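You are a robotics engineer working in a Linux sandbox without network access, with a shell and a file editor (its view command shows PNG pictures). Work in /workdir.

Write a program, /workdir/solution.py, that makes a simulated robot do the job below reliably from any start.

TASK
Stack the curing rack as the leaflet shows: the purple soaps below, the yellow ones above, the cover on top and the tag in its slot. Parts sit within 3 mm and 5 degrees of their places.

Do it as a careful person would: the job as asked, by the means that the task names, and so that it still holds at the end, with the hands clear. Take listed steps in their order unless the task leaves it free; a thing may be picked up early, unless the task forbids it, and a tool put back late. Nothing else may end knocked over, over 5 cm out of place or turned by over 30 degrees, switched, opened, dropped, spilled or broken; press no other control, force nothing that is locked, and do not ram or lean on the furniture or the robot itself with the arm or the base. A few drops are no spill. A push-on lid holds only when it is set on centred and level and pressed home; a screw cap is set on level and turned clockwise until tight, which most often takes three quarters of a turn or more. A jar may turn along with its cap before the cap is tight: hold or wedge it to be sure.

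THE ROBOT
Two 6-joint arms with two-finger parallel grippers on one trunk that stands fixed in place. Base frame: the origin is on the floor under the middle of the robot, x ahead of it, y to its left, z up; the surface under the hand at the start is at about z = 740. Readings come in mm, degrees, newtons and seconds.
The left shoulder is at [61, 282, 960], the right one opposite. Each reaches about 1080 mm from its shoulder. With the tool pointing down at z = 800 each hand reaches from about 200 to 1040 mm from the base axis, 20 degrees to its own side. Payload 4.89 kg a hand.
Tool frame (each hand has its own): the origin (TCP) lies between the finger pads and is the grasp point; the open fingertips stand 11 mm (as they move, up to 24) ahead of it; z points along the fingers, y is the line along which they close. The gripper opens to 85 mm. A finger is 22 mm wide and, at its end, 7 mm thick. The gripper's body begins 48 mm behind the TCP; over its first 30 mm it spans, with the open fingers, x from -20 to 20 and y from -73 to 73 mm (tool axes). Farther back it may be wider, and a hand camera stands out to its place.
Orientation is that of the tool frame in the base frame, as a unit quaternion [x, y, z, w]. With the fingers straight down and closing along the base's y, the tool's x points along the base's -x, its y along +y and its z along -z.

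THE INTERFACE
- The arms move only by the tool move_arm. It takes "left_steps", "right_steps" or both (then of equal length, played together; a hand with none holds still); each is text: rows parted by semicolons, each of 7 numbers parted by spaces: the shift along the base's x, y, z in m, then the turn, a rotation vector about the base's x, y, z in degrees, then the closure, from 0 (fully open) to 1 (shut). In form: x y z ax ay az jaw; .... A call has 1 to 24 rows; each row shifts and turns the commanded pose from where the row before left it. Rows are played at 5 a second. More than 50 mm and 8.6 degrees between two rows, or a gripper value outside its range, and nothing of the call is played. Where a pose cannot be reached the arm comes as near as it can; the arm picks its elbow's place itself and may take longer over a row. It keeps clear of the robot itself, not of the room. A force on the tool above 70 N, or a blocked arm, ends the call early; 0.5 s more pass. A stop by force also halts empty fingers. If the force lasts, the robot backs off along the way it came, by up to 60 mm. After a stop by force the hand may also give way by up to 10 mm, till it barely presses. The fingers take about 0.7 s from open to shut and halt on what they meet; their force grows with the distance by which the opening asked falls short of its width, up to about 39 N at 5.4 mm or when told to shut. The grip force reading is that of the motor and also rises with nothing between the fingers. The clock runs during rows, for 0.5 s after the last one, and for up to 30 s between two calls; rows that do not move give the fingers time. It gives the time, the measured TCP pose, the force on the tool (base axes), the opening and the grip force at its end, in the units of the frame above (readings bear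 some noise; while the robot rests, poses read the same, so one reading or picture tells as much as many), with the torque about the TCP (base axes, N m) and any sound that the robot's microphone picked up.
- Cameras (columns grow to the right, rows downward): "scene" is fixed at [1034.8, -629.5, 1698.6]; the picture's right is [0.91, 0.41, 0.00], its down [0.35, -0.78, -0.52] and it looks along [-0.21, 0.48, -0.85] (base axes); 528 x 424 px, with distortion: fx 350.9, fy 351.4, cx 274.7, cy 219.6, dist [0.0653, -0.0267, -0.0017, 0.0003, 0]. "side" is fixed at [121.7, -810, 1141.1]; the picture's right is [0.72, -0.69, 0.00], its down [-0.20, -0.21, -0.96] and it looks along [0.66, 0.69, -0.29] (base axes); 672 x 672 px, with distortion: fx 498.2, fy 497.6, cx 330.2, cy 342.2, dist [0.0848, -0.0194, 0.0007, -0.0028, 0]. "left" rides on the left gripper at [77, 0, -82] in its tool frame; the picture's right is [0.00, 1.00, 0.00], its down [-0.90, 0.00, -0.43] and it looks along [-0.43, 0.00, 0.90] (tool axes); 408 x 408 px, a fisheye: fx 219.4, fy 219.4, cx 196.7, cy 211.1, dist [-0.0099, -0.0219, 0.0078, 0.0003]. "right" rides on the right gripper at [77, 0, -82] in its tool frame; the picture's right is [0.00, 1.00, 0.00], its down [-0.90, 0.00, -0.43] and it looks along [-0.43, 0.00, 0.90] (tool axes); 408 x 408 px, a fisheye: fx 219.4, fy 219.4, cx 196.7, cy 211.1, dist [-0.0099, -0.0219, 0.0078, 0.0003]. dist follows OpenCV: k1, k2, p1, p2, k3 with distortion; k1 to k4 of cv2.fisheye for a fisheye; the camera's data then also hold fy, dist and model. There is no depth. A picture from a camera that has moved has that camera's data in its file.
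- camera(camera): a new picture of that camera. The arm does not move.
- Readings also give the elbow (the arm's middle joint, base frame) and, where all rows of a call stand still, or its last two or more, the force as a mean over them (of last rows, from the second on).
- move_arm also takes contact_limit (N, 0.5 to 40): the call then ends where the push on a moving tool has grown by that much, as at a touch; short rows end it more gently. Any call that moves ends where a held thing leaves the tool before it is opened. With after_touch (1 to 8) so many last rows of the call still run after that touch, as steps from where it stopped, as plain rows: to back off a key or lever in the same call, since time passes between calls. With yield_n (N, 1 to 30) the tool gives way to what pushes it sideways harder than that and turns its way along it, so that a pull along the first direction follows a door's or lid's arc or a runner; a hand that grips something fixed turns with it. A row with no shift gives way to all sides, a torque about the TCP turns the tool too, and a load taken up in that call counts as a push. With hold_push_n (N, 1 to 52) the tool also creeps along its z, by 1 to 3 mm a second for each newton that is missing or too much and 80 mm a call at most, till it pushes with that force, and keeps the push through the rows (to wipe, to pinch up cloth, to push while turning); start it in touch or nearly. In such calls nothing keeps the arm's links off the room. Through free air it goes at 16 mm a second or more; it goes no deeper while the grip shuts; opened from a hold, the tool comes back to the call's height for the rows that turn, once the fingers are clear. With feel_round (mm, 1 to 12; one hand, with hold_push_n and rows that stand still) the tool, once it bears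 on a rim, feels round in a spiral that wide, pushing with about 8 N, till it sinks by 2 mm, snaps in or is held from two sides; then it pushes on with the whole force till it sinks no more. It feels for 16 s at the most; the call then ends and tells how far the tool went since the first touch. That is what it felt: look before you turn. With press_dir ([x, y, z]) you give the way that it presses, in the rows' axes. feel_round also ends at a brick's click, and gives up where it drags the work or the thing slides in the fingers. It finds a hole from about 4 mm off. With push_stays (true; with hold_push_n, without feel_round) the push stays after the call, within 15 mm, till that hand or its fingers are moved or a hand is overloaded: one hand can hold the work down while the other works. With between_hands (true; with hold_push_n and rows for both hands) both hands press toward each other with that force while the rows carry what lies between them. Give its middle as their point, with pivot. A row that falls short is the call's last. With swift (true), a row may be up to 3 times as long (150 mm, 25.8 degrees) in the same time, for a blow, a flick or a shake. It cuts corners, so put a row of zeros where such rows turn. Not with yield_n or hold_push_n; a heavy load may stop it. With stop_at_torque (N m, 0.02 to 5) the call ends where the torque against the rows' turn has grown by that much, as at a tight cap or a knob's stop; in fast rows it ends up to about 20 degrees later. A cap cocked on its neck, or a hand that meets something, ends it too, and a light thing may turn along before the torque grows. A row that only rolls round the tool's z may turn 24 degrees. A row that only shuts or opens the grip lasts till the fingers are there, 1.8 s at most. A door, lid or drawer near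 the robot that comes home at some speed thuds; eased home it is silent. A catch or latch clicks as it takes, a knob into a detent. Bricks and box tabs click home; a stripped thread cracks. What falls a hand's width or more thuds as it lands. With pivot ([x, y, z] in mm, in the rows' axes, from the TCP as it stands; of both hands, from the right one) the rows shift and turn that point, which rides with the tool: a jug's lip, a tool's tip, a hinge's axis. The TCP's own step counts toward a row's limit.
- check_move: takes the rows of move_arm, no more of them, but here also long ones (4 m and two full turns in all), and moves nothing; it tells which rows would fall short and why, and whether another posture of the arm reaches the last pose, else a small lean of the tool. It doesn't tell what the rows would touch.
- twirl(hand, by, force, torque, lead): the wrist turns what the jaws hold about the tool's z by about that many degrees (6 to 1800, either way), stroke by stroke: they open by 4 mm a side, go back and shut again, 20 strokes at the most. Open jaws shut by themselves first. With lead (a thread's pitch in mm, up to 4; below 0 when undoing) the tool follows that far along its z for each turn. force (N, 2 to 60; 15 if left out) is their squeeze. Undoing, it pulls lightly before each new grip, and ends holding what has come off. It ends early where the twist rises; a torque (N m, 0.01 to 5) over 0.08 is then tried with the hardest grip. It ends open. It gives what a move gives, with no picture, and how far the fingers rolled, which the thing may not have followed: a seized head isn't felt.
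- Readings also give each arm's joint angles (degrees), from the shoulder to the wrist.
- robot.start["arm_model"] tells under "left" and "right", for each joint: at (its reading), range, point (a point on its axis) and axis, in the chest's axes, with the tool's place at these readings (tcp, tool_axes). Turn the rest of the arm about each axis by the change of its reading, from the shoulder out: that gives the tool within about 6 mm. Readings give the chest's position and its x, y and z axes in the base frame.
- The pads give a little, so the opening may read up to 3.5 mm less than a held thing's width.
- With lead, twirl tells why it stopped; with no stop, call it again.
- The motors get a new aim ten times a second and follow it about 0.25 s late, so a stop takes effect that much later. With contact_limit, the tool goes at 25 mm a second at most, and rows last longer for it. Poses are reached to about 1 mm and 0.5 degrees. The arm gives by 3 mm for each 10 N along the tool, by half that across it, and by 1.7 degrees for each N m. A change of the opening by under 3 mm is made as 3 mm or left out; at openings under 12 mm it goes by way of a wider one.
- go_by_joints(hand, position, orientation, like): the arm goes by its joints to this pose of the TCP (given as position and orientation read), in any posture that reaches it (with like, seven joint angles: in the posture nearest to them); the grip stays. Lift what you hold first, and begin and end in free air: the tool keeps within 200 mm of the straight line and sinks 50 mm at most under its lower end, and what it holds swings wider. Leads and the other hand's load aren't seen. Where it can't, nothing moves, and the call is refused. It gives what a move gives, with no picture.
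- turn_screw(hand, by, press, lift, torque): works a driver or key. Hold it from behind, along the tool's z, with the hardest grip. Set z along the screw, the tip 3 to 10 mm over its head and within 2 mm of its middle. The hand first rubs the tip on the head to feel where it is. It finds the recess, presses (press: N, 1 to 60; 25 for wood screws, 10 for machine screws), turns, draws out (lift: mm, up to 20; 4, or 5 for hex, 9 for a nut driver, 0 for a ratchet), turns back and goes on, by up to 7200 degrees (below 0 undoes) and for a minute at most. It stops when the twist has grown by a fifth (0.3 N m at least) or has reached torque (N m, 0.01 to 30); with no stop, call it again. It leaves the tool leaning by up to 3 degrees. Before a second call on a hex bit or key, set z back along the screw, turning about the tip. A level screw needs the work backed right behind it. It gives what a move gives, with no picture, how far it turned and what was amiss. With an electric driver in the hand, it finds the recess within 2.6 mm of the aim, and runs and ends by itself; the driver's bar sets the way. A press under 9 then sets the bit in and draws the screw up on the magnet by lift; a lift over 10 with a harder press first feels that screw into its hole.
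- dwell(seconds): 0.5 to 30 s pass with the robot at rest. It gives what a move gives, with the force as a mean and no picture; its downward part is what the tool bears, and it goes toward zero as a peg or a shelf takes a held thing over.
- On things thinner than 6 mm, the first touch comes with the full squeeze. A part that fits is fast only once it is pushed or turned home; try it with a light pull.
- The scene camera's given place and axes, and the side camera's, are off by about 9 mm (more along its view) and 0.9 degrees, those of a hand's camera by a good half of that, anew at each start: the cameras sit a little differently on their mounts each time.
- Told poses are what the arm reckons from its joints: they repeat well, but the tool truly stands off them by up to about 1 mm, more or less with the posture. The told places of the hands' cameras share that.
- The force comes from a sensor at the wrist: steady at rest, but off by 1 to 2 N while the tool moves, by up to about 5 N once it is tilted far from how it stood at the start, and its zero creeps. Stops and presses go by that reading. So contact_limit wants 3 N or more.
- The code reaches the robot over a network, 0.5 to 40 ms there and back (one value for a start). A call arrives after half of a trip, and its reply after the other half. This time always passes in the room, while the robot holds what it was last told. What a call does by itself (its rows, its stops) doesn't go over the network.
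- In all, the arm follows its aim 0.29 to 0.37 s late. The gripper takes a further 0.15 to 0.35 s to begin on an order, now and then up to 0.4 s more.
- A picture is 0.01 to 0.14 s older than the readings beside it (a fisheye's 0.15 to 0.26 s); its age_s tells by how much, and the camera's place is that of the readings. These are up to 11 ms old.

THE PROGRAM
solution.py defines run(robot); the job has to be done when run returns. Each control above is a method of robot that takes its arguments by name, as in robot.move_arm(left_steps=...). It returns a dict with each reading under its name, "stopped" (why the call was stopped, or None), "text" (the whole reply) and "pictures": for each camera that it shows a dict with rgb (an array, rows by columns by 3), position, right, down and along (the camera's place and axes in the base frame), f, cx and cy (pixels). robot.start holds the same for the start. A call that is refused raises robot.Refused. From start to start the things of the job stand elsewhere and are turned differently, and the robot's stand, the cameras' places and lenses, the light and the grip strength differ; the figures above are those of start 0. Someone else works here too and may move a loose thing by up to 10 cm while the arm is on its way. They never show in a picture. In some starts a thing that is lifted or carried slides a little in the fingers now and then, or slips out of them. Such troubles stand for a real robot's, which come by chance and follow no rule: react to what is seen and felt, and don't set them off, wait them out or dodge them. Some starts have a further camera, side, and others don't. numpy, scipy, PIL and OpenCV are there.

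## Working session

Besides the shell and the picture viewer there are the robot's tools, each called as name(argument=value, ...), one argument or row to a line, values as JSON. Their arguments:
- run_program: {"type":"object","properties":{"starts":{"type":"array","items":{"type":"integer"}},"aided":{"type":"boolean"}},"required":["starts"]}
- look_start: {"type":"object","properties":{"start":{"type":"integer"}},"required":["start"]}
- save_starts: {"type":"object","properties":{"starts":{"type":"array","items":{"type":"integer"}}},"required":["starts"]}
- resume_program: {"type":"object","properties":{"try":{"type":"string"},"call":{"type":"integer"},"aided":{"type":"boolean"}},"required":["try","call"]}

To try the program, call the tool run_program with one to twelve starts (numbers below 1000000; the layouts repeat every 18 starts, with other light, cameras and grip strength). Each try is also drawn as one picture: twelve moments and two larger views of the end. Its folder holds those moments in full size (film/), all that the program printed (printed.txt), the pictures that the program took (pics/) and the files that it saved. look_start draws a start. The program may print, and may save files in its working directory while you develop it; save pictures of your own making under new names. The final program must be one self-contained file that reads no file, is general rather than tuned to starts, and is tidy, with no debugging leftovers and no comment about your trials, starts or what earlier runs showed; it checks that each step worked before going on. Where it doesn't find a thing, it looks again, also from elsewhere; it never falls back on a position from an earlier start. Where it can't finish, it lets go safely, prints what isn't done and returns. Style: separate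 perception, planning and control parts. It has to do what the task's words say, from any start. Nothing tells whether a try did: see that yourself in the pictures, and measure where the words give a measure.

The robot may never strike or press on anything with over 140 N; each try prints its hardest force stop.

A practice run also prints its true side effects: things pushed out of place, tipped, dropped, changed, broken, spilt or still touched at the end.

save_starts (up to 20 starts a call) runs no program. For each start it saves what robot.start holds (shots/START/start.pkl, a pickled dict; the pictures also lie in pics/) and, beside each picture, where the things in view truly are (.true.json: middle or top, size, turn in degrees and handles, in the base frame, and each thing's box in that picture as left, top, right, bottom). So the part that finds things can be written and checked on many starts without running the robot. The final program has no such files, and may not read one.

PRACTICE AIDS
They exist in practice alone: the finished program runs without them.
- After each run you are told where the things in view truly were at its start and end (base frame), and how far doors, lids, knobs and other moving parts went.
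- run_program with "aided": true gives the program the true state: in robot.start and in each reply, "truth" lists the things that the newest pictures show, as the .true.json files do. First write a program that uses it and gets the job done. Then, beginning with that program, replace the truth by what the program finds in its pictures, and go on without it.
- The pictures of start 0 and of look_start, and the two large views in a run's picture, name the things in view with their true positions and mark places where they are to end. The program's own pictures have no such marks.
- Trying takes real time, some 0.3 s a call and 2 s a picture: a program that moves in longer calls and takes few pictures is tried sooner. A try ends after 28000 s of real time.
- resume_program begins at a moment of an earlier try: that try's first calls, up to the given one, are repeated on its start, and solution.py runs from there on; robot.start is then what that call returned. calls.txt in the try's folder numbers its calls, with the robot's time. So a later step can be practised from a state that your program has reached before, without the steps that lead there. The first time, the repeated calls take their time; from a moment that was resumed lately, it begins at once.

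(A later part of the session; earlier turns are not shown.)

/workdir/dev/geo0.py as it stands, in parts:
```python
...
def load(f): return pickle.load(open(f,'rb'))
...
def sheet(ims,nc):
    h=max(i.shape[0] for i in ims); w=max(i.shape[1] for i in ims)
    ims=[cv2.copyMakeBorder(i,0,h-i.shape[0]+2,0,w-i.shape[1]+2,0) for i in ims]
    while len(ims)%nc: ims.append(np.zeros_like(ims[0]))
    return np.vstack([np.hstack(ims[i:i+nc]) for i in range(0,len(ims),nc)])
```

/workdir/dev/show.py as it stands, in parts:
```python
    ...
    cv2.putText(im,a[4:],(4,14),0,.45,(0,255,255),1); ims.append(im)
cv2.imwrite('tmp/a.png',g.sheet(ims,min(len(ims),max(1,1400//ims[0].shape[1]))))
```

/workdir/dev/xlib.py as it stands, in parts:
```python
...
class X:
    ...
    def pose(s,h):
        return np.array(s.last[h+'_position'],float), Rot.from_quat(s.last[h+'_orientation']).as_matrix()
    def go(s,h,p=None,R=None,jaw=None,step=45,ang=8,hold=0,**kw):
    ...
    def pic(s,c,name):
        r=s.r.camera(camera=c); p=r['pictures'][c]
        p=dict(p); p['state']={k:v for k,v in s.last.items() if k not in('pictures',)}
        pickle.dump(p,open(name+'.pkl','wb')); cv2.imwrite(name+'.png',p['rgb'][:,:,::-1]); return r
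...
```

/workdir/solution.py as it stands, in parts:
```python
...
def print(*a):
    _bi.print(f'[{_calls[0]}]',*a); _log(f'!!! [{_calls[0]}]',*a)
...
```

run_program(
  starts=[4,11,19,21],
)

```text
start 4: the program ran to its end; ended at 1075 s after 473 calls; force stops 0; side effects: none; picture: runs/010_start4/film.png
truly, at the start (base frame, mm): curing rack base middle [738.0, -21.0, 766.0], turned -82.0 degrees; fresh lavender soap middle [594.0, 353.0, 762.0], turned 177.0 degrees; rack post middle [630.0, 80.0, 795.0], turned -90.0 degrees; fresh lavender soap middle [718.0, 225.0, 778.0], turned -92.0 degrees; rack post middle [630.0, 135.0, 795.0], turned -90.0 degrees; fresh lavender soap middle [718.0, 285.0, 778.0], turned -89.0 degrees; rack post middle [630.0, 190.0, 795.0], turned -90.0 degrees; fresh lavender soap middle [718.0, 345.0, 778.0], turned -93.0 degrees; rack post middle [630.0, 245.0, 795.0], turned -90.0 degrees; fresh lemongrass soap middle [718.0, -195.0, 778.0], turned -87.0 degrees; rack post middle [630.0, -110.0, 795.0], turned -90.0 degrees; fresh lemongrass soap middle [719.0, -242.0, 762.0], turned 170.0 degrees; rack post middle [630.0, -165.0, 795.0], turned -90.0 degrees; fresh lemongrass soap middle [718.0, -315.0, 778.0], turned -89.0 degrees; rack post middle [630.0, -220.0, 795.0], turned -90.0 degrees; fresh lemongrass soap middle [667.0, -407.0, 762.0], turned -72.0 degrees
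truly, at the end (base frame, mm): curing rack base middle [738.0, -21.0, 766.0], turned -82.0 degrees; fresh lavender soap middle [750.0, -92.0, 800.0], turned 99.0 degrees; rack post middle [669.0, 88.0, 818.0], turned -97.0 degrees; fresh lavender soap middle [729.0, 50.0, 800.0], turned -82.0 degrees; rack post middle [776.0, 103.0, 818.0], turned -67.0 degrees; fresh lavender soap middle [742.0, -45.0, 800.0], turned -82.0 degrees; rack post middle [630.0, 190.0, 795.0], turned -90.0 degrees; fresh lavender soap middle [735.0, 2.0, 800.0], turned -81.0 degrees; rack post middle [630.0, 245.0, 795.0], turned -90.0 degrees; fresh lemongrass soap middle [717.0, -189.0, 778.0], turned -87.0 degrees; rack post middle [810.0, -130.0, 818.0], turned -96.0 degrees; fresh lemongrass soap middle [719.0, -242.0, 762.0], turned 170.0 degrees; rack post middle [703.0, -146.0, 818.0], turned -97.0 degrees; fresh lemongrass soap middle [750.0, -93.0, 894.0], turned -82.0 degrees; rack post middle [630.0, -220.0, 795.0], turned -90.0 degrees; fresh lemongrass soap middle [667.0, -407.0, 762.0], turned -72.0 degrees
[430] Trouble: the tray is not where it was.
[473] Traceback (most recent call last):
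  File "solution.py", line 1895, in run
    try: _run(R())
         ~~~~^^^^^
  File "solution.py", line 1810, in run
    job.work()
    ~~~~~~~~^^
  File "solution.py", line 1787, in work
    prepare()
    ~~~~~~~^^
  File "solution.py", line 1594, in look_round
    take_stock(self.bench, self.survey())
    ~~~~~~~~~~^^^^^^^^^^^^^^^^^^^^^^^^^^^
  File "solution.py", line 1853, in take_stock
    _deep[0]+=1; _ts(bench,views); _deep[0]-=1
                 ~~~^^^^^^^^^^^^^
  File "solution.py", line 1042, in take_stock
    follow_rack(bench, views)
    ~~~~~~~~~~~^^^^^^^^^^^^^^
  File "solution.py", line 1035, in follow_rack
    best = max([best] + [fitted(pose) for pose in near[:6]], key=lambda seen: seen.merit)
                         ~~~~~~^^^^^^
  File "solution.py", line 1027, in fitted
    seen = sight(deck, nearest_views(deck, views), bench.things(), (spread, spread, 0.5, 0.05, 0.05, spread / 2))
  File "solution.py", line 1836, in sight
    r=_sight(part,views,others,spread,axes); d=difference(part.pose,r.pose)
                                               ~~~~~~~~~~^^^^^^^^^^^^^^^^^^
  File "solution.py", line 59, in difference
    return goal[:3, 3] - pose[:3, 3], turn_of(goal[:3, :3] @ pose[:3, :3].T)
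                                      ~~~~~~~^^^^^^^^^^^^^^^^^^^^^^^^^^^^^^^
  File "solution.py", line 35, in turn_of
    return Rotation.from_matrix(rotation).as_rotvec(degrees=True)
           ~~~~~~~~~~~~~~~~~~~~^^^^^^^^^^
  File "scipy/spatial/transform/_rotation.pyx", line 1143, in scipy.spatial.transform._rotation.Rotation.from_matrix
ValueError: Non-positive determinant (left-handed or null coordinate frame) in rotation matrix 0: [[2.03e+11 3.01e+11 1.08e+12]
 [3.01e+11 4.46e+11 1.60e+12]
 [1.08e+12 1.60e+12 5.76e+12]].

start 11: the program ran to its end; ended at 658 s after 252 calls; force stops 0; side effects: none; picture: runs/010_start11/film.png
truly, at the start (base frame, mm): curing rack base middle [854.0, 35.0, 766.0], turned -90.0 degrees; fresh lavender soap middle [797.0, 241.0, 762.0], turned 178.0 degrees; rack post middle [730.0, 130.0, 795.0], turned -90.0 degrees; fresh lavender soap middle [705.0, 394.0, 762.0], turned 163.0 degrees; rack post middle [730.0, 185.0, 795.0], turned -90.0 degrees; fresh lavender soap middle [805.0, 363.0, 762.0], turned 178.0 degrees; rack post middle [730.0, 240.0, 795.0], turned -90.0 degrees; fresh lavender soap middle [820.0, 461.0, 762.0], turned 104.0 degrees; rack post middle [730.0, 295.0, 795.0], turned -90.0 degrees; fresh lemongrass soap middle [706.0, -316.0, 762.0], turned 173.0 degrees; rack post middle [730.0, -60.0, 795.0], turned -90.0 degrees; fresh lemongrass soap middle [754.0, -384.0, 762.0], turned -92.0 degrees; rack post middle [730.0, -115.0, 795.0], turned -90.0 degrees; fresh lemongrass soap middle [818.0, -265.0, 778.0], turned -89.0 degrees; rack post middle [730.0, -170.0, 795.0], turned -90.0 degrees; fresh lemongrass soap middle [685.0, -73.0, 761.0], turned -180.0 degrees
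truly, at the end (base frame, mm): curing rack base middle [855.0, 35.0, 766.0], turned -90.0 degrees; fresh lavender soap middle [797.0, 241.0, 762.0], turned 178.0 degrees; rack post middle [730.0, 130.0, 795.0], turned -90.0 degrees; fresh lavender soap middle [705.0, 394.0, 762.0], turned 163.0 degrees; rack post middle [730.0, 185.0, 795.0], turned -90.0 degrees; fresh lavender soap middle [805.0, 363.0, 762.0], turned 178.0 degrees; rack post middle [730.0, 240.0, 795.0], turned -90.0 degrees; fresh lavender soap middle [820.0, 461.0, 762.0], turned 104.0 degrees; rack post middle [730.0, 295.0, 795.0], turned -90.0 degrees; fresh lemongrass soap middle [706.0, -316.0, 762.0], turned 173.0 degrees; rack post middle [730.0, -60.0, 795.0], turned -90.0 degrees; fresh lemongrass soap middle [754.0, -384.0, 762.0], turned -92.0 degrees; rack post middle [730.0, -115.0, 795.0], turned -90.0 degrees; fresh lemongrass soap middle [818.0, -265.0, 778.0], turned -89.0 degrees; rack post middle [730.0, -170.0, 795.0], turned -90.0 degrees; fresh lemongrass soap middle [685.0, -73.0, 761.0], turned -180.0 degrees
[94] Trouble: the left arm has no free way.
[128] Trouble: the left arm has no free way.
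[157] Trouble: the left arm has no free way.
[190] Trouble: the left arm has no free way.
[219] Trouble: the left arm has no free way.
[252] Trouble: the left arm has no free way.
[252] Not done: purple soap 1, purple soap 2, purple soap 3, purple soap 4, lower post 1, lower post 2, lower post 3, lower post 4, tray, yellow soap 1, yellow soap 2, yellow soap 3, yellow soap 4, upper post 1, upper post 2, upper post 3, upper post 4, cover.

start 19: the program ran to its end; ended at 1190 s after 462 calls; force stops 0; side effects: none; picture: runs/010_start19/film.png
truly, at the start (base frame, mm): curing rack base middle [854.0, -65.0, 766.0], turned -90.0 degrees; fresh lavender soap middle [796.0, 137.0, 762.0], turned 179.0 degrees; rack post middle [730.0, 30.0, 795.0], turned -90.0 degrees; fresh lavender soap middle [701.0, 280.0, 762.0], turned 159.0 degrees; rack post middle [730.0, 85.0, 795.0], turned -90.0 degrees; fresh lavender soap middle [818.0, 235.0, 778.0], turned -89.0 degrees; rack post middle [730.0, 140.0, 795.0], turned -90.0 degrees; fresh lavender soap middle [819.0, 325.0, 762.0], turned 140.0 degrees; rack post middle [730.0, 195.0, 795.0], turned -90.0 degrees; fresh lemongrass soap middle [818.0, -245.0, 778.0], turned -87.0 degrees; rack post middle [730.0, -160.0, 795.0], turned -90.0 degrees; fresh lemongrass soap middle [720.0, -440.0, 762.0], turned 169.0 degrees; rack post middle [730.0, -215.0, 795.0], turned -90.0 degrees; fresh lemongrass soap middle [818.0, -365.0, 778.0], turned -89.0 degrees; rack post middle [730.0, -270.0, 795.0], turned -90.0 degrees; fresh lemongrass soap middle [801.0, -313.0, 762.0], turned 179.0 degrees
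truly, at the end (base frame, mm): curing rack base middle [855.0, -65.0, 766.0], turned -90.0 degrees; fresh lavender soap middle [856.0, -137.0, 800.0], turned -90.0 degrees; rack post middle [802.0, 54.0, 818.0], turned -71.0 degrees; fresh lavender soap middle [856.0, -88.0, 800.0], turned 90.0 degrees; rack post middle [909.0, 54.0, 818.0], turned -120.0 degrees; fresh lavender soap middle [856.0, 8.0, 800.0], turned -90.0 degrees; rack post middle [730.0, 140.0, 795.0], turned -90.0 degrees; fresh lavender soap middle [856.0, -40.0, 800.0], turned -90.0 degrees; rack post middle [730.0, 195.0, 795.0], turned -90.0 degrees; fresh lemongrass soap middle [818.0, -245.0, 778.0], turned -87.0 degrees; rack post middle [802.0, -182.0, 818.0], turned -106.0 degrees; fresh lemongrass soap middle [720.0, -440.0, 762.0], turned 169.0 degrees; rack post middle [910.0, -183.0, 818.0], turned -76.0 degrees; fresh lemongrass soap middle [818.0, -365.0, 778.0], turned -89.0 degrees; rack post middle [730.0, -270.0, 795.0], turned -90.0 degrees; fresh lemongrass soap middle [801.0, -313.0, 762.0], turned 179.0 degrees
[300] Trouble: the tray slipped out of the fingers.
[365] Trouble: no tag can be brought to its place.
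[429] Trouble: no tag can be brought to its place.
[462] Traceback (most recent call last):
  File "solution.py", line 1895, in run
    try: _run(R())
         ~~~~^^^^^
  File "solution.py", line 1810, in run
    job.work()
    ~~~~~~~~^^
  File "solution.py", line 1787, in work
    prepare()
    ~~~~~~~^^
  File "solution.py", line 1594, in look_round
    take_stock(self.bench, self.survey())
    ~~~~~~~~~~^^^^^^^^^^^^^^^^^^^^^^^^^^^
  File "solution.py", line 1853, in take_stock
    _deep[0]+=1; _ts(bench,views); _deep[0]-=1
                 ~~~^^^^^^^^^^^^^
  File "solution.py", line 1042, in take_stock
    follow_rack(bench, views)
    ~~~~~~~~~~~^^^^^^^^^^^^^^
  File "solution.py", line 1035, in follow_rack
    best = max([best] + [fitted(pose) for pose in near[:6]], key=lambda seen: seen.merit)
                         ~~~~~~^^^^^^
  File "solution.py", line 1027, in fitted
    seen = sight(deck, nearest_views(deck, views), bench.things(), (spread, spread, 0.5, 0.05, 0.05, spread / 2))
  File "solution.py", line 1836, in sight
    r=_sight(part,views,others,spread,axes); d=difference(part.pose,r.pose)
                                               ~~~~~~~~~~^^^^^^^^^^^^^^^^^^
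  File "solution.py", line 59, in difference
    return goal[:3, 3] - pose[:3, 3], turn_of(goal[:3, :3] @ pose[:3, :3].T)
                                      ~~~~~~~^^^^^^^^^^^^^^^^^^^^^^^^^^^^^^^
  File "solution.py", line 35, in turn_of
    return Rotation.from_matrix(rotation).as_rotvec(degrees=True)
           ~~~~~~~~~~~~~~~~~~~~^^^^^^^^^^
  File "scipy/spatial/transform/_rotation.pyx", line 1143, in scipy.spatial.transform._rotation.Rotation.from_matrix
ValueError: Non-positive determinant (left-handed or null coordinate frame) in rotation matrix 0: [[ 0.  0. -0.]
 [ 0.  0. -0.]
 [-0. -0.  0.]].

start 21: the program ran to its end; ended at 967 s after 394 calls; force stops 0; side effects: none; picture: runs/010_start21/film.png
truly, at the start (base frame, mm): curing rack base middle [854.0, -65.0, 766.0], turned -90.0 degrees; fresh lavender soap middle [794.0, 105.0, 762.0], turned 180.0 degrees; rack post middle [730.0, 30.0, 795.0], turned -90.0 degrees; fresh lavender soap middle [818.0, 175.0, 778.0], turned -92.0 degrees; rack post middle [730.0, 85.0, 795.0], turned -90.0 degrees; fresh lavender soap middle [818.0, 235.0, 778.0], turned -89.0 degrees; rack post middle [730.0, 140.0, 795.0], turned -90.0 degrees; fresh lavender soap middle [833.0, 373.0, 761.0], turned 90.0 degrees; rack post middle [730.0, 195.0, 795.0], turned -90.0 degrees; fresh lemongrass soap middle [818.0, -245.0, 778.0], turned -87.0 degrees; rack post middle [730.0, -160.0, 795.0], turned -90.0 degrees; fresh lemongrass soap middle [691.0, -427.0, 762.0], turned -178.0 degrees; rack post middle [730.0, -215.0, 795.0], turned -90.0 degrees; fresh lemongrass soap middle [830.0, -330.0, 762.0], turned 180.0 degrees; rack post middle [730.0, -270.0, 795.0], turned -90.0 degrees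; fresh lemongrass soap middle [834.0, -460.0, 762.0], turned -91.0 degrees
truly, at the end (base frame, mm): curing rack base middle [854.0, -67.0, 766.0], turned -90.0 degrees; fresh lavender soap middle [856.0, -90.0, 800.0], turned 90.0 degrees; rack post middle [786.0, 26.0, 779.0], turned -39.0 degrees; fresh lavender soap middle [856.0, 5.0, 800.0], turned -89.0 degrees; rack post middle [1077.0, 55.0, 750.0], turned 104.0 degrees; fresh lavender soap middle [856.0, -44.0, 800.0], turned -90.0 degrees; rack post middle [730.0, 140.0, 795.0], turned -90.0 degrees; fresh lavender soap middle [855.0, -139.0, 800.0], turned 90.0 degrees; rack post middle [730.0, 195.0, 795.0], turned -90.0 degrees; fresh lemongrass soap middle [818.0, -245.0, 778.0], turned -87.0 degrees; rack post middle [780.0, -155.0, 759.0], turned -25.0 degrees; fresh lemongrass soap middle [691.0, -427.0, 762.0], turned -178.0 degrees; rack post middle [998.0, -86.0, 759.0], turned -15.0 degrees; fresh lemongrass soap middle [830.0, -330.0, 762.0], turned 180.0 degrees; rack post middle [730.0, -270.0, 795.0], turned -90.0 degrees; fresh lemongrass soap middle [834.0, -460.0, 762.0], turned -91.0 degrees
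[266] Trouble: the post did not stay in its place.
[330] Trouble: no tag can be brought to its place.
[394] Traceback (most recent call last):
  File "solution.py", line 1895, in run
    try: _run(R())
         ~~~~^^^^^
  File "solution.py", line 1810, in run
    job.work()
    ~~~~~~~~^^
  File "solution.py", line 1787, in work
    prepare()
    ~~~~~~~^^
  File "solution.py", line 1594, in look_round
    take_stock(self.bench, self.survey())
    ~~~~~~~~~~^^^^^^^^^^^^^^^^^^^^^^^^^^^
  File "solution.py", line 1853, in take_stock
    _deep[0]+=1; _ts(bench,views); _deep[0]-=1
                 ~~~^^^^^^^^^^^^^
  File "solution.py", line 1042, in take_stock
    follow_rack(bench, views)
    ~~~~~~~~~~~^^^^^^^^^^^^^^
  File "solution.py", line 1035, in follow_rack
    best = max([best] + [fitted(pose) for pose in near[:6]], key=lambda seen: seen.merit)
                         ~~~~~~^^^^^^
  File "solution.py", line 1027, in fitted
    seen = sight(deck, nearest_views(deck, views), bench.things(), (spread, spread, 0.5, 0.05, 0.05, spread / 2))
  File "solution.py", line 1836, in sight
    r=_sight(part,views,others,spread,axes); d=difference(part.pose,r.pose)
                                               ~~~~~~~~~~^^^^^^^^^^^^^^^^^^
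  File "solution.py", line 59, in difference
    return goal[:3, 3] - pose[:3, 3], turn_of(goal[:3, :3] @ pose[:3, :3].T)
                                      ~~~~~~~^^^^^^^^^^^^^^^^^^^^^^^^^^^^^^^
  File "solution.py", line 35, in turn_of
    return Rotation.from_matrix(rotation).as_rotvec(degrees=True)
           ~~~~~~~~~~~~~~~~~~~~^^^^^^^^^^
  File "scipy/spatial/transform/_rotation.pyx", line 1143, in scipy.spatial.transform._rotation.Rotation.from_matrix
ValueError: Non-positive determinant (left-handed or null coordinate frame) in rotation matrix 0: [[3.63e+18 7.36e+18 8.42e+17]
 [7.36e+18 1.49e+19 1.71e+18]
 [8.42e+17 1.71e+18 1.96e+17]].
```

```bash
cd /workdir; ls runs/010_start21 | grep -v pkl; for s in 21 19; do echo == $s; grep -v "^     v" runs/010_start$s/log.txt | cut -c1-200 | head -70; done
```

```text
calls.txt
film
film.png
log.txt
pics
printed.txt
solution.py
== 21
calibrated 0.87 10 [-4.99 -1.46  0.87 -0.24 -0.14 -0.18]
calibrated 0.85 10 [-0.98 -1.36  3.86  0.01 -0.13  0.55]
stock [61] v0-23 lacking {} stands 9
move [61] t169 tag [725. -65. 769.] tag right 2.0 [-0.  0. -1.] [-0.  0. -1.] cpu0
   lower [0. 0. 0.] True at [-0.28  0.44  0.17] [0.5 0.  3.3] w 2.0
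move [80] t214 purple soap [818. 175. 778.] purple soap 4 left 26.0 [ 0.26 -0.01 -0.97] [ 0.26  0.   -0.97] cpu1
   stop [99] stopped in row 14 (left hand): the force on the tool changed by as much as was asked; the commanded pose now lies on the row's line, as far along as the tool got
   lower [0. 0. 0.] True at [-0.52  0.18  0.1 ] [-1.5  0.1  1.3] w 26.0
move [102] t253 purple soap [818. 235. 778.] purple soap 3 left 26.0 [ 0.26  0.   -0.97] [ 0.26  0.   -0.97] cpu1
   stop [120] stopped in row 13 (left hand): the force on the tool changed by as much as was asked; the commanded pose now lies on the row's line, as far along as the tool got
   lower [0. 0. 0.] True at [-0.06 -0.13  1.58] [-1.  -0.2  1.3] w 26.0
move [123] t289 purple soap [833. 373. 761.] purple soap 1 left 80.0 [ 0.54  0.16 -0.83] [ 0.   -0.82 -0.57] cpu1
   lower [0. 0. 0.] True at [-0.32 -0.55 -1.25] [-1.6  0.   0.4] w 80.5
move [144] t333 purple soap [794. 105. 762.] None left 58.0 [ 0.  0. -1.] [ 0.  0. -1.] cpu2
   stop [157] stopped in row 12 (left hand): the force on the tool changed by as much as was asked; the commanded pose now lies on the row's line, as far along as the tool got
move [159] t358 purple soap [825. 146. 762.] purple soap 2 left 80.0 [ 0.   -0.82 -0.57] [ 0.   -0.57 -0.82] cpu0
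   stop [179] stopped in row 12 (left hand): the force on the tool changed by as much as was asked; the commanded pose now lies on the row's line, as far along as the tool got
   lower [0. 0. 0.] True at [-0.64  0.53  0.3 ] [-1.6  0.8 -0.2] w 80.0
move [182] t407 post [730.  30. 795.] lower post 3 left 20.0 [-0. -0. -1.] [-0.  0. -1.] cpu6
   stop [199] stopped in row 14 (left hand): the force on the tool changed by as much as was asked; the commanded pose now lies on the row's line, as far along as the tool got
   lower [0. 0. 0.] True at [ 0.15 -0.35  0.27] [-1.4  0.4  1.8] w 19.5
move [202] t446 post [ 730. -160.  795.] lower post 4 right 20.0 [-0. -0. -1.] [ 0.  0. -1.] cpu4
   stop [220] stopped in row 13 (right hand): the force on the tool changed by as much as was asked; the commanded pose now lies on the row's line, as far along as the tool got
   lower [0. 0. 0.] True at [-0.25  0.24  1.57] [ 1.1 -0.4  0.5] w 19.5
move [223] t488 post [ 730. -215.  795.] lower post 2 right 20.0 [ 0.25 -0.07 -0.97] [ 0.26  0.   -0.97] cpu4
   lower [0. 0. 0.] True at [ 0.17  0.34 -0.43] [0.5 0.4 4.5] w 19.5
move [243] t530 post [730.  86. 795.] lower post 1 left 20.0 [ 0.25  0.07 -0.97] [ 0.25 -0.07 -0.97] cpu3
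   lower [0. 0. 0.] True at [ 1.09 -0.18 -1.88] [-0.1  0.3  2.8] w 19.5
!!! [266] Trouble: the post did not stay in its place.
     gone? v79 tag [795. -67. 785.] n751 l0.18
     gone? v76 post [801.  51. 818.] n1188 l0.05
     gone? v80 post [ 802. -185.  818.] n1120 l-0.01
     gone? v81 post [ 910. -184.  818.] n886 l0.03
stock [299] v72-85 lacking {'post': 1, 'tag': 1} stands 9
   lost post [801.  53. 818.]
   lost post [ 801. -183.  818.]
   lost post [909.  53. 818.]
   lost post [ 909. -183.  818.]
   lost tag [795. -65. 785.]
   new post [998. -86. 759.] [-1. -0. -0.]
   new post [ 780. -156.  759.] [-1.  0.  0.]
   new post [1077.   55.  749.] [-1.    0.   -0.01]
stock [330] v86-97 lacking {'post': 1, 'tag': 1} stands 9
!!! [330] Trouble: no tag can be brought to its place.
stock [363] v98-111 lacking {'post': 1, 'tag': 1} stands 9
!!! [394] Traceback (most recent call last):
  File "solution.py", line 1895, in run
    try: _run(R())
         ~~~~^^^^^
  File "solution.py", line 1810, in run
    job.work()
    ~~~~~~~~^^
  File "solution.py", line 1787, in work
    prepare()
    ~~~~~~~^^
  File "solution.py", line 1594, in look_round
    take_stock(self.bench, self.survey())
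    ~~~~~~~~~~^^^^^^^^^^^^^^^^^^^^^^^^^^^
  File "solution.py", line 1853, in take_stock
    _deep[0]+=1; _ts(bench,views); _deep[0]-=1
                 ~~~^^^^^^^^^^^^^
  File "solution.py", line 1042, in take_stock
    follow_rack(bench, views)
    ~~~~~~~~~~~^^^^^^^^^^^^^^
  File "solution.py", line 1035, in follow_rack
    best = max([best] + [fitted(pose) for pose in near[:6]], key=lambda seen: seen.merit)
                         ~~~~~~^^^^^^
  File "solution.py", line 1027, in fitted
    seen = sight(deck, nearest_views(deck, views), bench.things(), (spread, spread, 0.5, 0.05, 0.05, spread / 2))
  File "solution.py", line 1836, in sight
== 19
calibrated 0.75 10 [-1.84 -8.74  7.76  0.03  0.61 -0.34]
calibrated 0.88 10 [-0.91  1.27  0.61 -0.4   0.44 -0.46]
stock [61] v0-23 lacking {} stands 9
move [61] t166 tag [725. -65. 769.] tag right 2.0 [-0.  0. -1.] [ 0.  0. -1.] cpu0
   stop [77] stopped in row 16 (right hand): the force on the tool changed by as much as was asked; the commanded pose now lies on the row's line, as far along as the tool got
   lower [0. 0. 0.] True at [0.25 0.93 0.29] [-0.5  0.1  0.4] w 2.0
move [80] t212 purple soap [818. 235. 778.] purple soap 4 left 26.0 [ 0.26  0.01 -0.97] [ 0.26 -0.   -0.97] cpu2
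   stop [99] stopped in row 14 (left hand): the force on the tool changed by as much as was asked; the commanded pose now lies on the row's line, as far along as the tool got
   lower [0. 0. 0.] True at [0.55 0.27 0.59] [-0.5 -0.8  0.3] w 25.8
move [102] t252 purple soap [701. 279. 762.] purple soap 2 left 80.0 [ 0.62 -0.34 -0.71] [ 0.   -0.71 -0.71] cpu1
   lower [0. 0. 0.] True at [-0.15  0.48  0.  ] [-1.2  0.7  2.8] w 79.9
move [124] t301 purple soap [819. 325. 762.] None left 80.0 [ 0.56  0.43 -0.71] [ 0.71  0.01 -0.71] cpu2
   stop [141] stopped in row 11 (left hand): the force on the tool changed by as much as was asked; the commanded pose now lies on the row's line, as far along as the tool got
move [143] t346 purple soap [788. 287. 778.] purple soap 3 left 26.0 [ 0.   -0.26 -0.97] [ 0.26  0.   -0.97] cpu1
   stop [162] stopped in row 14 (left hand): the force on the tool changed by as much as was asked; the commanded pose now lies on the row's line, as far along as the tool got
   lower [0. 0. 0.] True at [0.68 0.18 0.22] [-1.3 -0.4  0.4] w 25.8
move [165] t390 purple soap [796. 137. 762.] None left 80.0 [-0.24  0.09 -0.97] [-0.    0.26 -0.97] cpu5
   stop [178] stopped in row 11 (left hand): the force on the tool changed by as much as was asked; the commanded pose now lies on the row's line, as far along as the tool got
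move [180] t424 purple soap [823. 217. 762.] purple soap 1 right 80.0 [-0.01  0.71 -0.71] [-0.    0.71 -0.71] cpu0
   stop [202] stopped in row 14 (right hand): the force on the tool changed by as much as was asked; the commanded pose now lies on the row's line, as far along as the tool got
   lower [0. 0. 0.] True at [-0.06  0.25 -0.17] [ 0.1 -1.1  0. ] w 79.9
move [205] t484 post [729.  30. 795.] lower post 3 left 20.0 [ 0.  0. -1.] [ 0.  0. -1.] cpu6
   stop [223] stopped in row 13 (left hand): the force on the tool changed by as much as was asked; the commanded pose now lies on the row's line, as far along as the tool got
   lower [0. 0. 0.] True at [-0.26  0.52  2.05] [-0.6  0.   0.5] w 19.7
move [226] t528 post [ 730. -161.  795.] lower post 4 right 20.0 [ 0. -0. -1.] [ 0.  0. -1.] cpu5
   stop [243] stopped in row 14 (right hand): the force on the tool changed by as much as was asked; the commanded pose now lies on the row's line, as far along as the tool got
   lower [0. 0. 0.] True at [0.3  0.02 0.35] [ 0.2 -0.1  1.1] w 19.7
move [246] t570 post [ 730. -215.  795.] lower post 2 right 20.0 [ 0.25 -0.06 -0.97] [ 0.26 -0.   -0.97] cpu4
   lower [0. 0. 0.] True at [ 0.13  0.07 -0.61] [ 0.7 -1.2  3.6] w 19.7
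move [267] t611 post [730.  85. 795.] lower post 1 left 20.0 [ 0.25  0.07 -0.97] [ 0.25 -0.07 -0.97] cpu3
   lower [0. 0. 0.] True at [-0.15  0.2   0.43] [-1.8  0.2  4.5] w 19.7
move [290] t657 tray [958. 231. 751.] tray left 25.5 [ 0.   -0.25 -0.97] [ 0.   -0.26 -0.97] cpu0
   stop [300] stopped in row 5 (left hand): the held thing left the tool; the commanded pose is now the measured one
!!! [300] Trouble: the tray slipped out of the fingers.
     gone? v84 tag [796. -65. 785.] n742 l0.20
stock [334] v77-90 lacking {'tag': 1} stands 9
   lost tag [796. -64. 785.]
   new tray [963. 230. 749.] [ 0. -0.  1.]
stock [365] v91-102 lacking {'tag': 1} stands 9
!!! [365] Trouble: no tag can be brought to its place.
stock [398] v103-116 lacking {'tag': 1} stands 9
   shifted purple soap [ 856. -137.  799.] [-0.1  3.4 -1.2]
   shifted post [802.  53. 817.] [ 0.4 -4.5 -1.1]
   shifted post [ 802. -183.  817.] [ 0.3  5.4 -1.3]
   shifted post [ 910. -183.  817.] [-0.8  5.3 -1.9]
   shifted post [910.  53. 817.] [-0.8 -4.6 -1.6]
     gone? v122 purple soap [845. -59. 764.] n1066 l-0.23
     gone? v122 purple soap [846. -62. 763.] n1077 l-0.28
     gone? v122 post [814. -55. 776.] n416 l0.17
     gone? v122 post [816. -70. 773.] n598 l0.19
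     gone? v122 post [871. -56. 762.] n388 l-0.24
stock [429] v117-128 lacking {'post': 1, 'tag': 1} stands 11
   shifted base [856. -65. 748.] [-3.8  0.6 -0.1]
   shifted purple soap [ 856. -134.  798.] [ -9.4  65.7 -36.5]
   lost purple soap [856.   5. 798.]
   lost purple soap [856. -41. 798.]
   shifted purple soap [856. -88. 798.] [ -9.9  22.7 -35.9]
   lost post [802.  48. 816.]
   lost post [ 802. -178.  816.]
   shifted post [ 909. -178.  815.] [-35.9 106.1 -56.2]
   lost post [909.  48. 816.]
   new purple soap [ 846. -137.  787.] [-1.    0.01  0.01]
   new purple soap [868. -89. 789.] [-1. -0.  0.]
   new post [ 911. -183.  817.] [0.   0.01 1.  ]
   new post [910.  54. 812.] [-0.01 -0.01  1.  ]
!!! [429] Trouble: no tag can be brought to its place.
!!! [462] Traceback (most recent call last):
  File "solution.py", line 1895, in run
    try: _run(R())
         ~~~~^^^^^
```

View /workdir/runs/010_start21/film.png

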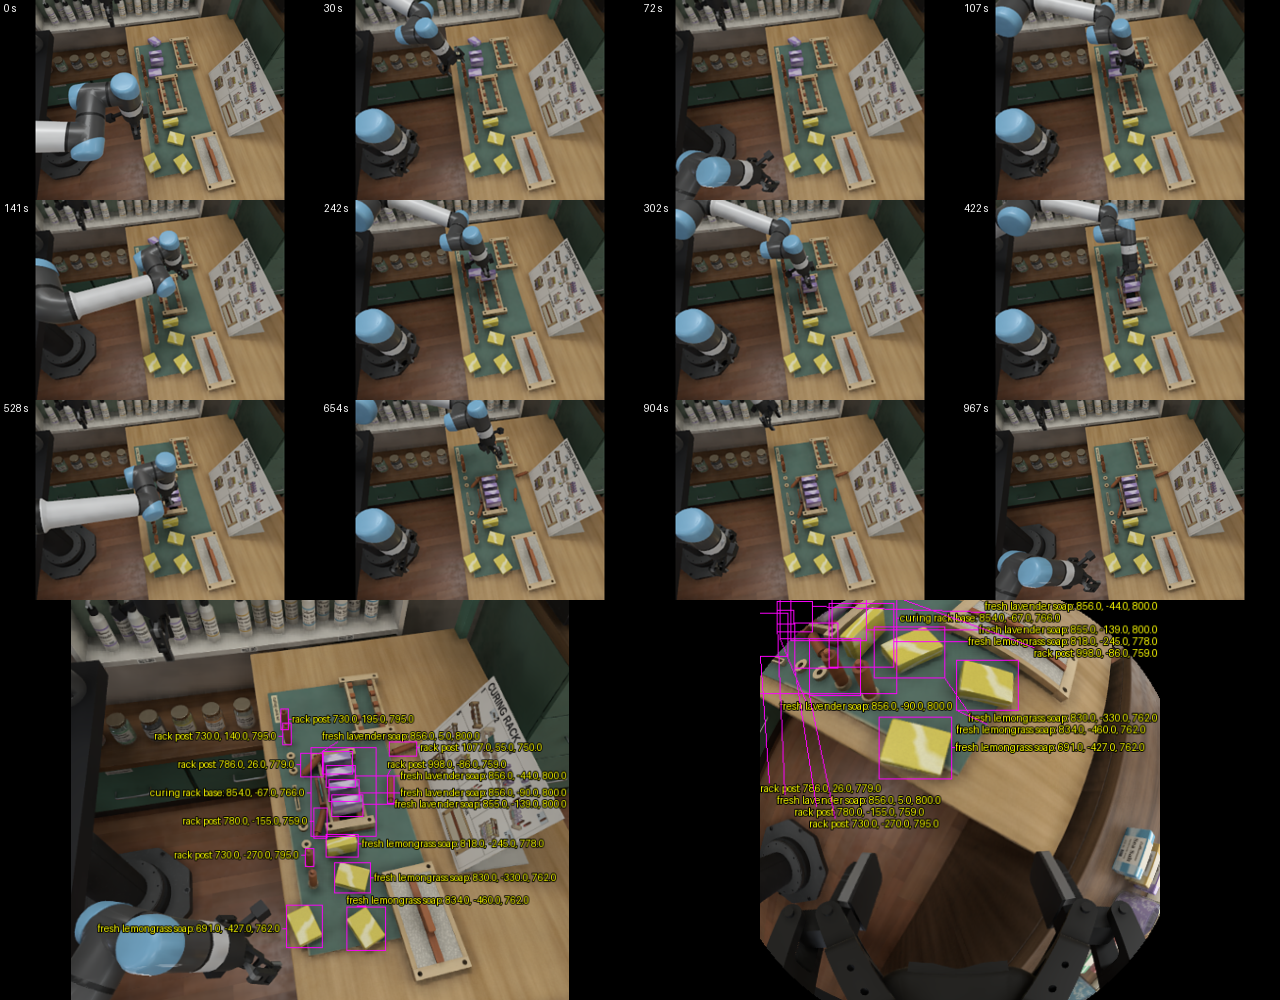

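```bash
cd /workdir; sed -n '/^move \[182\]/,/^!!! \[266/p' runs/010_start21/log.txt | cut -c1-150; cat > dev/vs.py <<'EOF'
# vs.py run scale ncols n...   -> tmp/a.png
import sys,pickle,cv2,numpy as np
sys.path.insert(0,'dev'); import geo0 as g
run=sys.argv[1]; sc=float(sys.argv[2]); ims=[]
for n in sys.argv[4:]:
    d=pickle.load(open(f'runs/{run}/v{int(n):03d}.pkl','rb')); rgb=d['picture']['rgb']
    im=cv2.resize(np.clip(rgb[...,::-1]*min(2.5,120/np.median(rgb.max(2))),0,255).astype(np.uint8),None,fx=sc,fy=sc,interpolation=cv2.INTER_CUBIC)
    cv2.putText(im,f"v{n} {d['hand']} {d['clock']:.0f}s",(4,14),0,.45,(0,255,255),1); ims.append(im)
cv2.imwrite('tmp/a.png',g.sheet(ims,int(sys.argv[3])))
EOF
python3 dev/vs.py 010_start21 1 3 55 60 65 68 69 70 71 72
```

```text
move [182] t407 post [730.  30. 795.] lower post 3 left 20.0 [-0. -0. -1.] [-0.  0. -1.] cpu6
     v52 post: e0.71 c0.97 n131 [ 0.05 -0.21 -0.03] [-0.02 -0.01  0.  ]
     v53 post: e0.91 c0.99 n134 [ 0.06  0.28 -0.05] [-0.02 -0.01  0.  ]
     v54 post: e0.74 c0.96 n90 [-0.28 -0.15 -0.03] [ 0.04  0.13 -0.  ]
     v54 base: e0.86 c0.70 n387 [ 0.23  1.14 -0.  ] [-0.  -0.  -0.1]
     v55 post: e0.78 c0.96 n90 [ 0.11 -0.13  0.08] [-0.01  0.16  0.  ]
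     v55 base: e0.84 c0.79 n411 [-0.28 -0.57 -0.03] [ 0.   -0.   -0.09]
   stop [199] stopped in row 14 (left hand): the force on the tool changed by as much as was asked; the commanded pose now lies on the row's line, as 
   lower [0. 0. 0.] True at [ 0.15 -0.35  0.27] [-1.4  0.4  1.8] w 19.5
     v56 post: e0.77 c0.97 n132 [ 0.1  -0.33  0.31] [ 0.17 -0.1  -0.  ]
move [202] t446 post [ 730. -160.  795.] lower post 4 right 20.0 [-0. -0. -1.] [ 0.  0. -1.] cpu4
     v57 post: e0.95 c0.95 n132 [ 0.43  0.2  -0.06] [ 0.04 -0.02 -0.  ]
     v58 post: e0.89 c0.96 n136 [ 0.26  0.03 -0.08] [ 0.02 -0.03 -0.  ]
     v59 post: e0.36 c0.72 n88 [-0.1  -0.04 -0.11] [0.02 0.21 0.  ]
     v59 post: e0.36 c0.72 n88 [ 0.67 -0.08 -1.32] [ 0.02 -0.07  0.  ]
     v59 post: e0.39 c0.73 n88 [ 0.03 -0.08 -0.04] [ 0.03 -0.02  0.  ]
     v59 base: e0.77 c0.57 n485 [0.29 0.18 0.  ] [0.   0.   0.04]
     v60 post: e0.31 c0.94 n88 [ 0.03 -0.07 -0.05] [0.01 0.18 0.  ]
     v60 post: e0.34 c0.94 n88 [ 0.87 -0.07 -1.36] [ 0.02 -0.07 -0.  ]
     v60 post: e0.41 c0.94 n88 [ 0.01 -0.09 -0.03] [ 0.02 -0.12 -0.  ]
     v60 base: e0.86 c0.74 n371 [ 0.11  0.06 -0.01] [ 0.   -0.    0.06]
   stop [220] stopped in row 13 (right hand): the force on the tool changed by as much as was asked; the commanded pose now lies on the row's line, as
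   lower [0. 0. 0.] True at [-0.25  0.24  1.57] [ 1.1 -0.4  0.5] w 19.5
     v61 post: e0.92 c0.96 n133 [ 1.01  0.1  -0.15] [-0.08 -0.3  -0.  ]
move [223] t488 post [ 730. -215.  795.] lower post 2 right 20.0 [ 0.25 -0.07 -0.97] [ 0.26  0.   -0.97] cpu4
     v62 post: e0.82 c0.98 n136 [ 0.17 -0.14 -0.05] [-0.03 -0.02  0.  ]
     v63 post: e0.88 c0.98 n142 [ 0.34  0.07 -0.04] [-0.02 -0.01 -0.  ]
     v64 post: e0.32 c0.89 n100 [ 0.13 -0.06 -0.03] [ 0.03  0.17 -0.01]
     v64 post: e0.33 c0.89 n101 [ 0.87 -0.06 -1.13] [ 0.02 -0.09 -0.01]
     v64 post: e0.35 c0.89 n100 [ 0.03 -0.07  0.  ] [ 0.03 -0.12 -0.01]
     v64 base: e0.86 c0.25 n346 [-0.58 -0.51  0.  ] [0.   0.   0.09]
     v65 post: e0.32 c0.87 n100 [ 0.37 -0.07  0.07] [ 0.03  0.14 -0.01]
     v65 post: e0.31 c0.87 n100 [ 1.08 -0.08 -0.88] [ 0.03 -0.17 -0.01]
     v65 post: e0.33 c0.88 n100 [-0.01 -0.09 -0.04] [ 0.02 -0.04 -0.01]
     v65 base: e0.95 c0.47 n212 [ 0.21 -0.08  0.  ] [-0.    0.   -0.05]
   lower [0. 0. 0.] True at [ 0.17  0.34 -0.43] [0.5 0.4 4.5] w 19.5
     v66 post: e0.81 c0.98 n131 [ 0.58 -0.25 -0.32] [-0.21 -0.01 -0.  ]
move [243] t530 post [730.  86. 795.] lower post 1 left 20.0 [ 0.25  0.07 -0.97] [ 0.25 -0.07 -0.97] cpu3
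     v67 post: e0.91 c0.97 n137 [ 0.82 -0.26 -0.05] [ 0.01 -0.01 -0.  ]
     v68 post: e0.89 c0.97 n142 [-0.1  -0.16 -0.07] [0.02 0.   0.  ]
     v69 post: e0.54 c0.87 n101 [-0.15 -0.13 -0.02] [ 0.01  0.02 -0.  ]
     v69 post: e0.69 c0.88 n103 [-2.06 -0.19  3.01] [ 0.02  1.5  -0.  ]
     v69 post: e0.75 c0.88 n102 [-0.02 -0.12  0.04] [-0.01  0.04  0.  ]
     v69 base: e0.84 c0.34 n451 [-0.02  0.41 -0.01] [-0.   -0.    0.02]
     v70 post: e0.82 c0.90 n103 [ 0.16  0.   -0.03] [-0.07  0.35  0.02]
     v70 base: e0.78 c0.49 n338 [ 0.25  0.2  -0.01] [-0.    0.    0.04]
   lower [0. 0. 0.] True at [ 1.09 -0.18 -1.88] [-0.1  0.3  2.8] w 19.5
     v71 post: e0.12 c-0.00 n143 [-0.03  0.11 -0.03] [ 0.05 -0.02 -0.  ]
!!! [266] Trouble: the post did not stay in its place.
```

View /workdir/tmp/a.png

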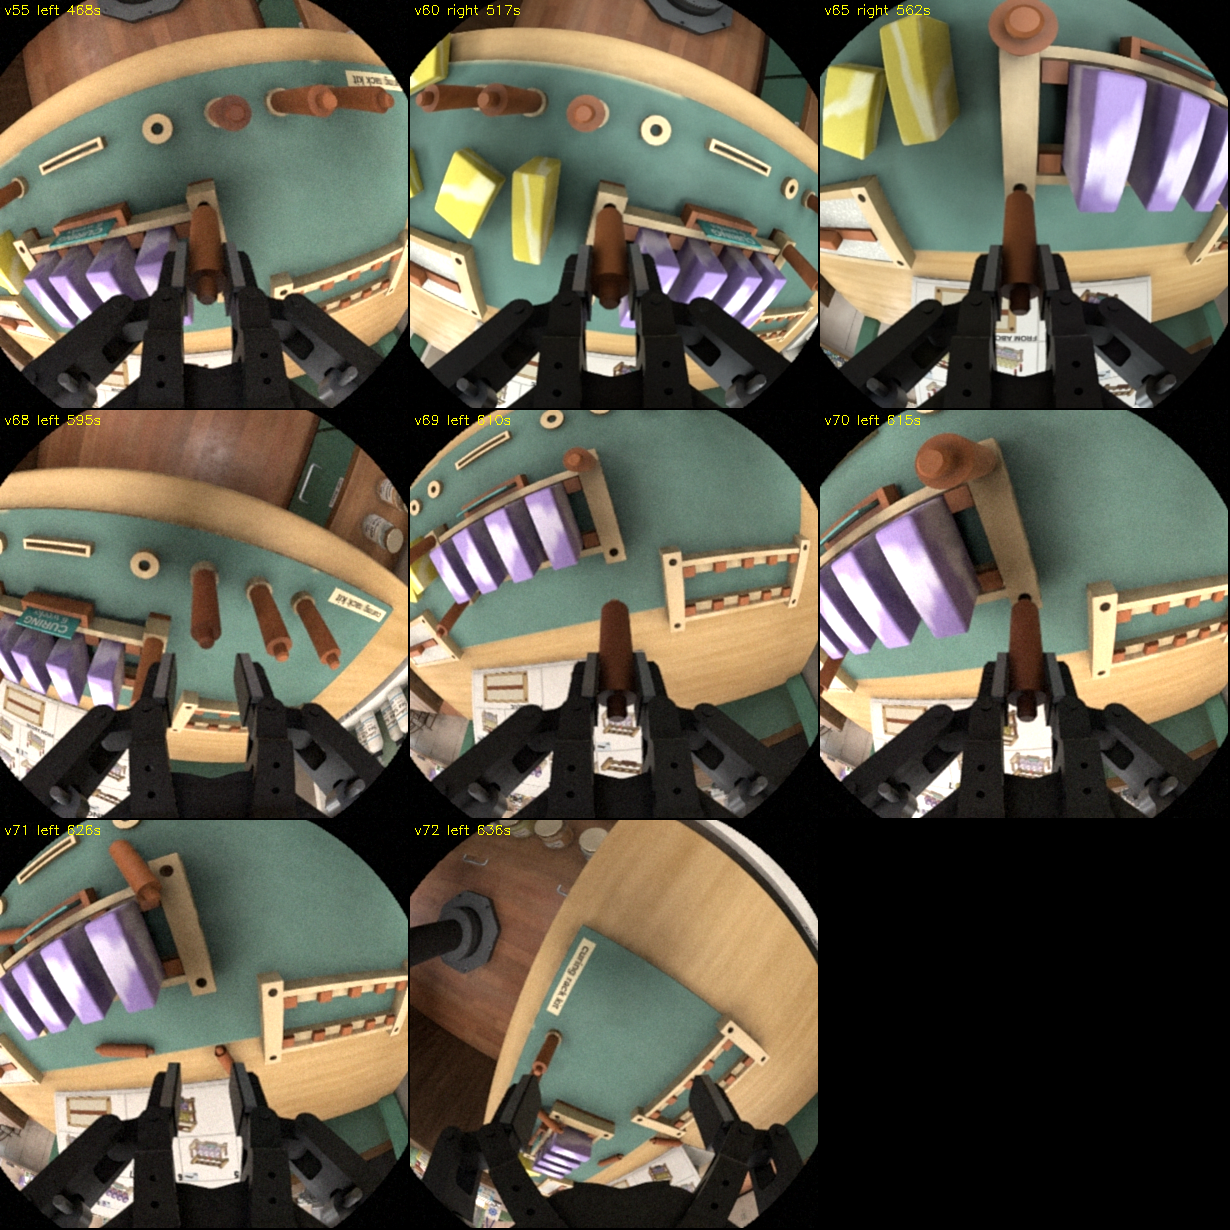

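```bash
cd /workdir; sed -n 255,268p runs/010_start21/calls.txt; head -3 runs/010_start21/calls.txt; ls runs/010_start21/pics | head -5;  ls runs/010_start21/film; cat dev/xlib.py | head -40
```

```text
255 609.1 s move_arm
256 610.1 s move_arm
257 610.1 s camera
258 612.9 s move_arm
259 614.7 s move_arm
260 614.7 s camera
261 616.3 s move_arm
262 617.5 s move_arm
263 620.9 s move_arm
264 622.9 s move_arm
265 626.2 s move_arm
266 626.2 s camera
267 628.6 s move_arm
268 631.2 s move_arm
1 4.6 s move_arm
2 9.2 s move_arm
3 9.2 s camera
000_left.json
000_left.png
000_right.json
000_right.png
000_scene.json
00_0s.png
01_30s.png
02_72s.png
03_107s.png
04_141s.png
05_242s.png
06_302s.png
07_422s.png
08_528s.png
09_654s.png
10_904s.png
11_967s.png
import numpy as np, cv2, pickle, json
from scipy.spatial.transform import Rotation as Rot
DOWN=np.diag([-1.,1.,-1.])
def rz(a): return Rot.from_euler('z',a,degrees=True).as_matrix()
def ry(a): return Rot.from_euler('y',a,degrees=True).as_matrix()
def rx(a): return Rot.from_euler('x',a,degrees=True).as_matrix()
class X:
    def __init__(s,robot):
        s.r=robot; s.last=robot.start; s.jaw={'left':0.,'right':0.}; s.n=0; s.log=[]
    def pose(s,h):
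        return np.array(s.last[h+'_position'],float), Rot.from_quat(s.last[h+'_orientation']).as_matrix()
    def go(s,h,p=None,R=None,jaw=None,step=45,ang=8,hold=0,**kw):
        p0,R0=s.pose(h)
        p=p0 if p is None else np.array(p,float); R=R0 if R is None else R
        if jaw is not None: s.jaw[h]=jaw
        d=p-p0; w=Rot.from_matrix(R@R0.T).as_rotvec(degrees=True)
        n=max(1,int(np.ceil(max(np.linalg.norm(d)/step,np.linalg.norm(w)/ang))))
        rows=[' '.join('%.6f'%v for v in [*(d/n/1000),*(w/n),s.jaw[h]])]*n+['0 0 0 0 0 0 %.4f'%s.jaw[h]]*hold
        while rows:
            s.last=s.r.move_arm(**{h+'_steps':';'.join(rows[:24])},**kw); rows=rows[24:]
            if s.last['stopped']: print('STOPPED',s.last['stopped']); break
        p1,R1=s.pose(h)
        print(h,'t',s.last['clock'],'at',p1,'err',np.round(p1-p,2),'ang %.2f'%np.degrees(Rot.from_matrix(R1@R.T).magnitude()),'F',s.last[h+'_ft_force'],'T',s.last[h+'_ft_torque'],'w',s.last[h+'_grip_width'],s.last[h+'_grasp_force'],list(s.last.get('pictures',{})))
        return s.last
    def pic(s,c,name):
        r=s.r.camera(camera=c); p=r['pictures'][c]
        p=dict(p); p['state']={k:v for k,v in s.last.items() if k not in('pictures',)}
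        pickle.dump(p,open(name+'.pkl','wb')); cv2.imwrite(name+'.png',p['rgb'][:,:,::-1]); return r
def lookat(target,dist,az,el,roll=0):
    """tool pose whose camera looks at target from azimuth az (direction of view), elevation el (90 = down)"""
    Rc=np.array([[0,1,0],[-0.9023,0,-0.4312],[-0.4312,0,0.9023]]).T
    al=rz(az)@np.array([np.cos(np.radians(el)),0,-np.sin(np.radians(el))])
    right=rz(az)@np.array([0,1.,0]); down=np.cross(al,right)
    C=np.stack([right,down,al],1)@rz(roll)
    R=Rot.from_matrix(C@Rc.T).as_matrix(); c=np.array(target)-al*dist
    return c-R@np.array([77,0,-82.]),R
```

```bash
cd /workdir; cat dev/xlib.py > solution.py; cat >> solution.py <<'EOF'

def run(robot):
    x=X(robot); h='left'; x.jaw[h]=1.0
    p,R=x.pose(h); x.pic('left','a0'); x.pic('scene','b0')
    x.go(h,p+[0,0,-17],step=1.5,hold=2,contact_limit=6); x.pic('left','a1'); x.pic('scene','b1'); print(x.last['text'])
    x.go(h,None,jaw=(85.3-28)/85.6,hold=4); x.pic('left','a2'); x.pic('scene','b2')
    for k in range(3):
        p,R=x.pose(h); x.go(h,p+[0,0,20],step=6,hold=2); x.pic('left',f'a{3+k}'); x.pic('scene',f'b{3+k}')
EOF
```

```text
(no output)
```

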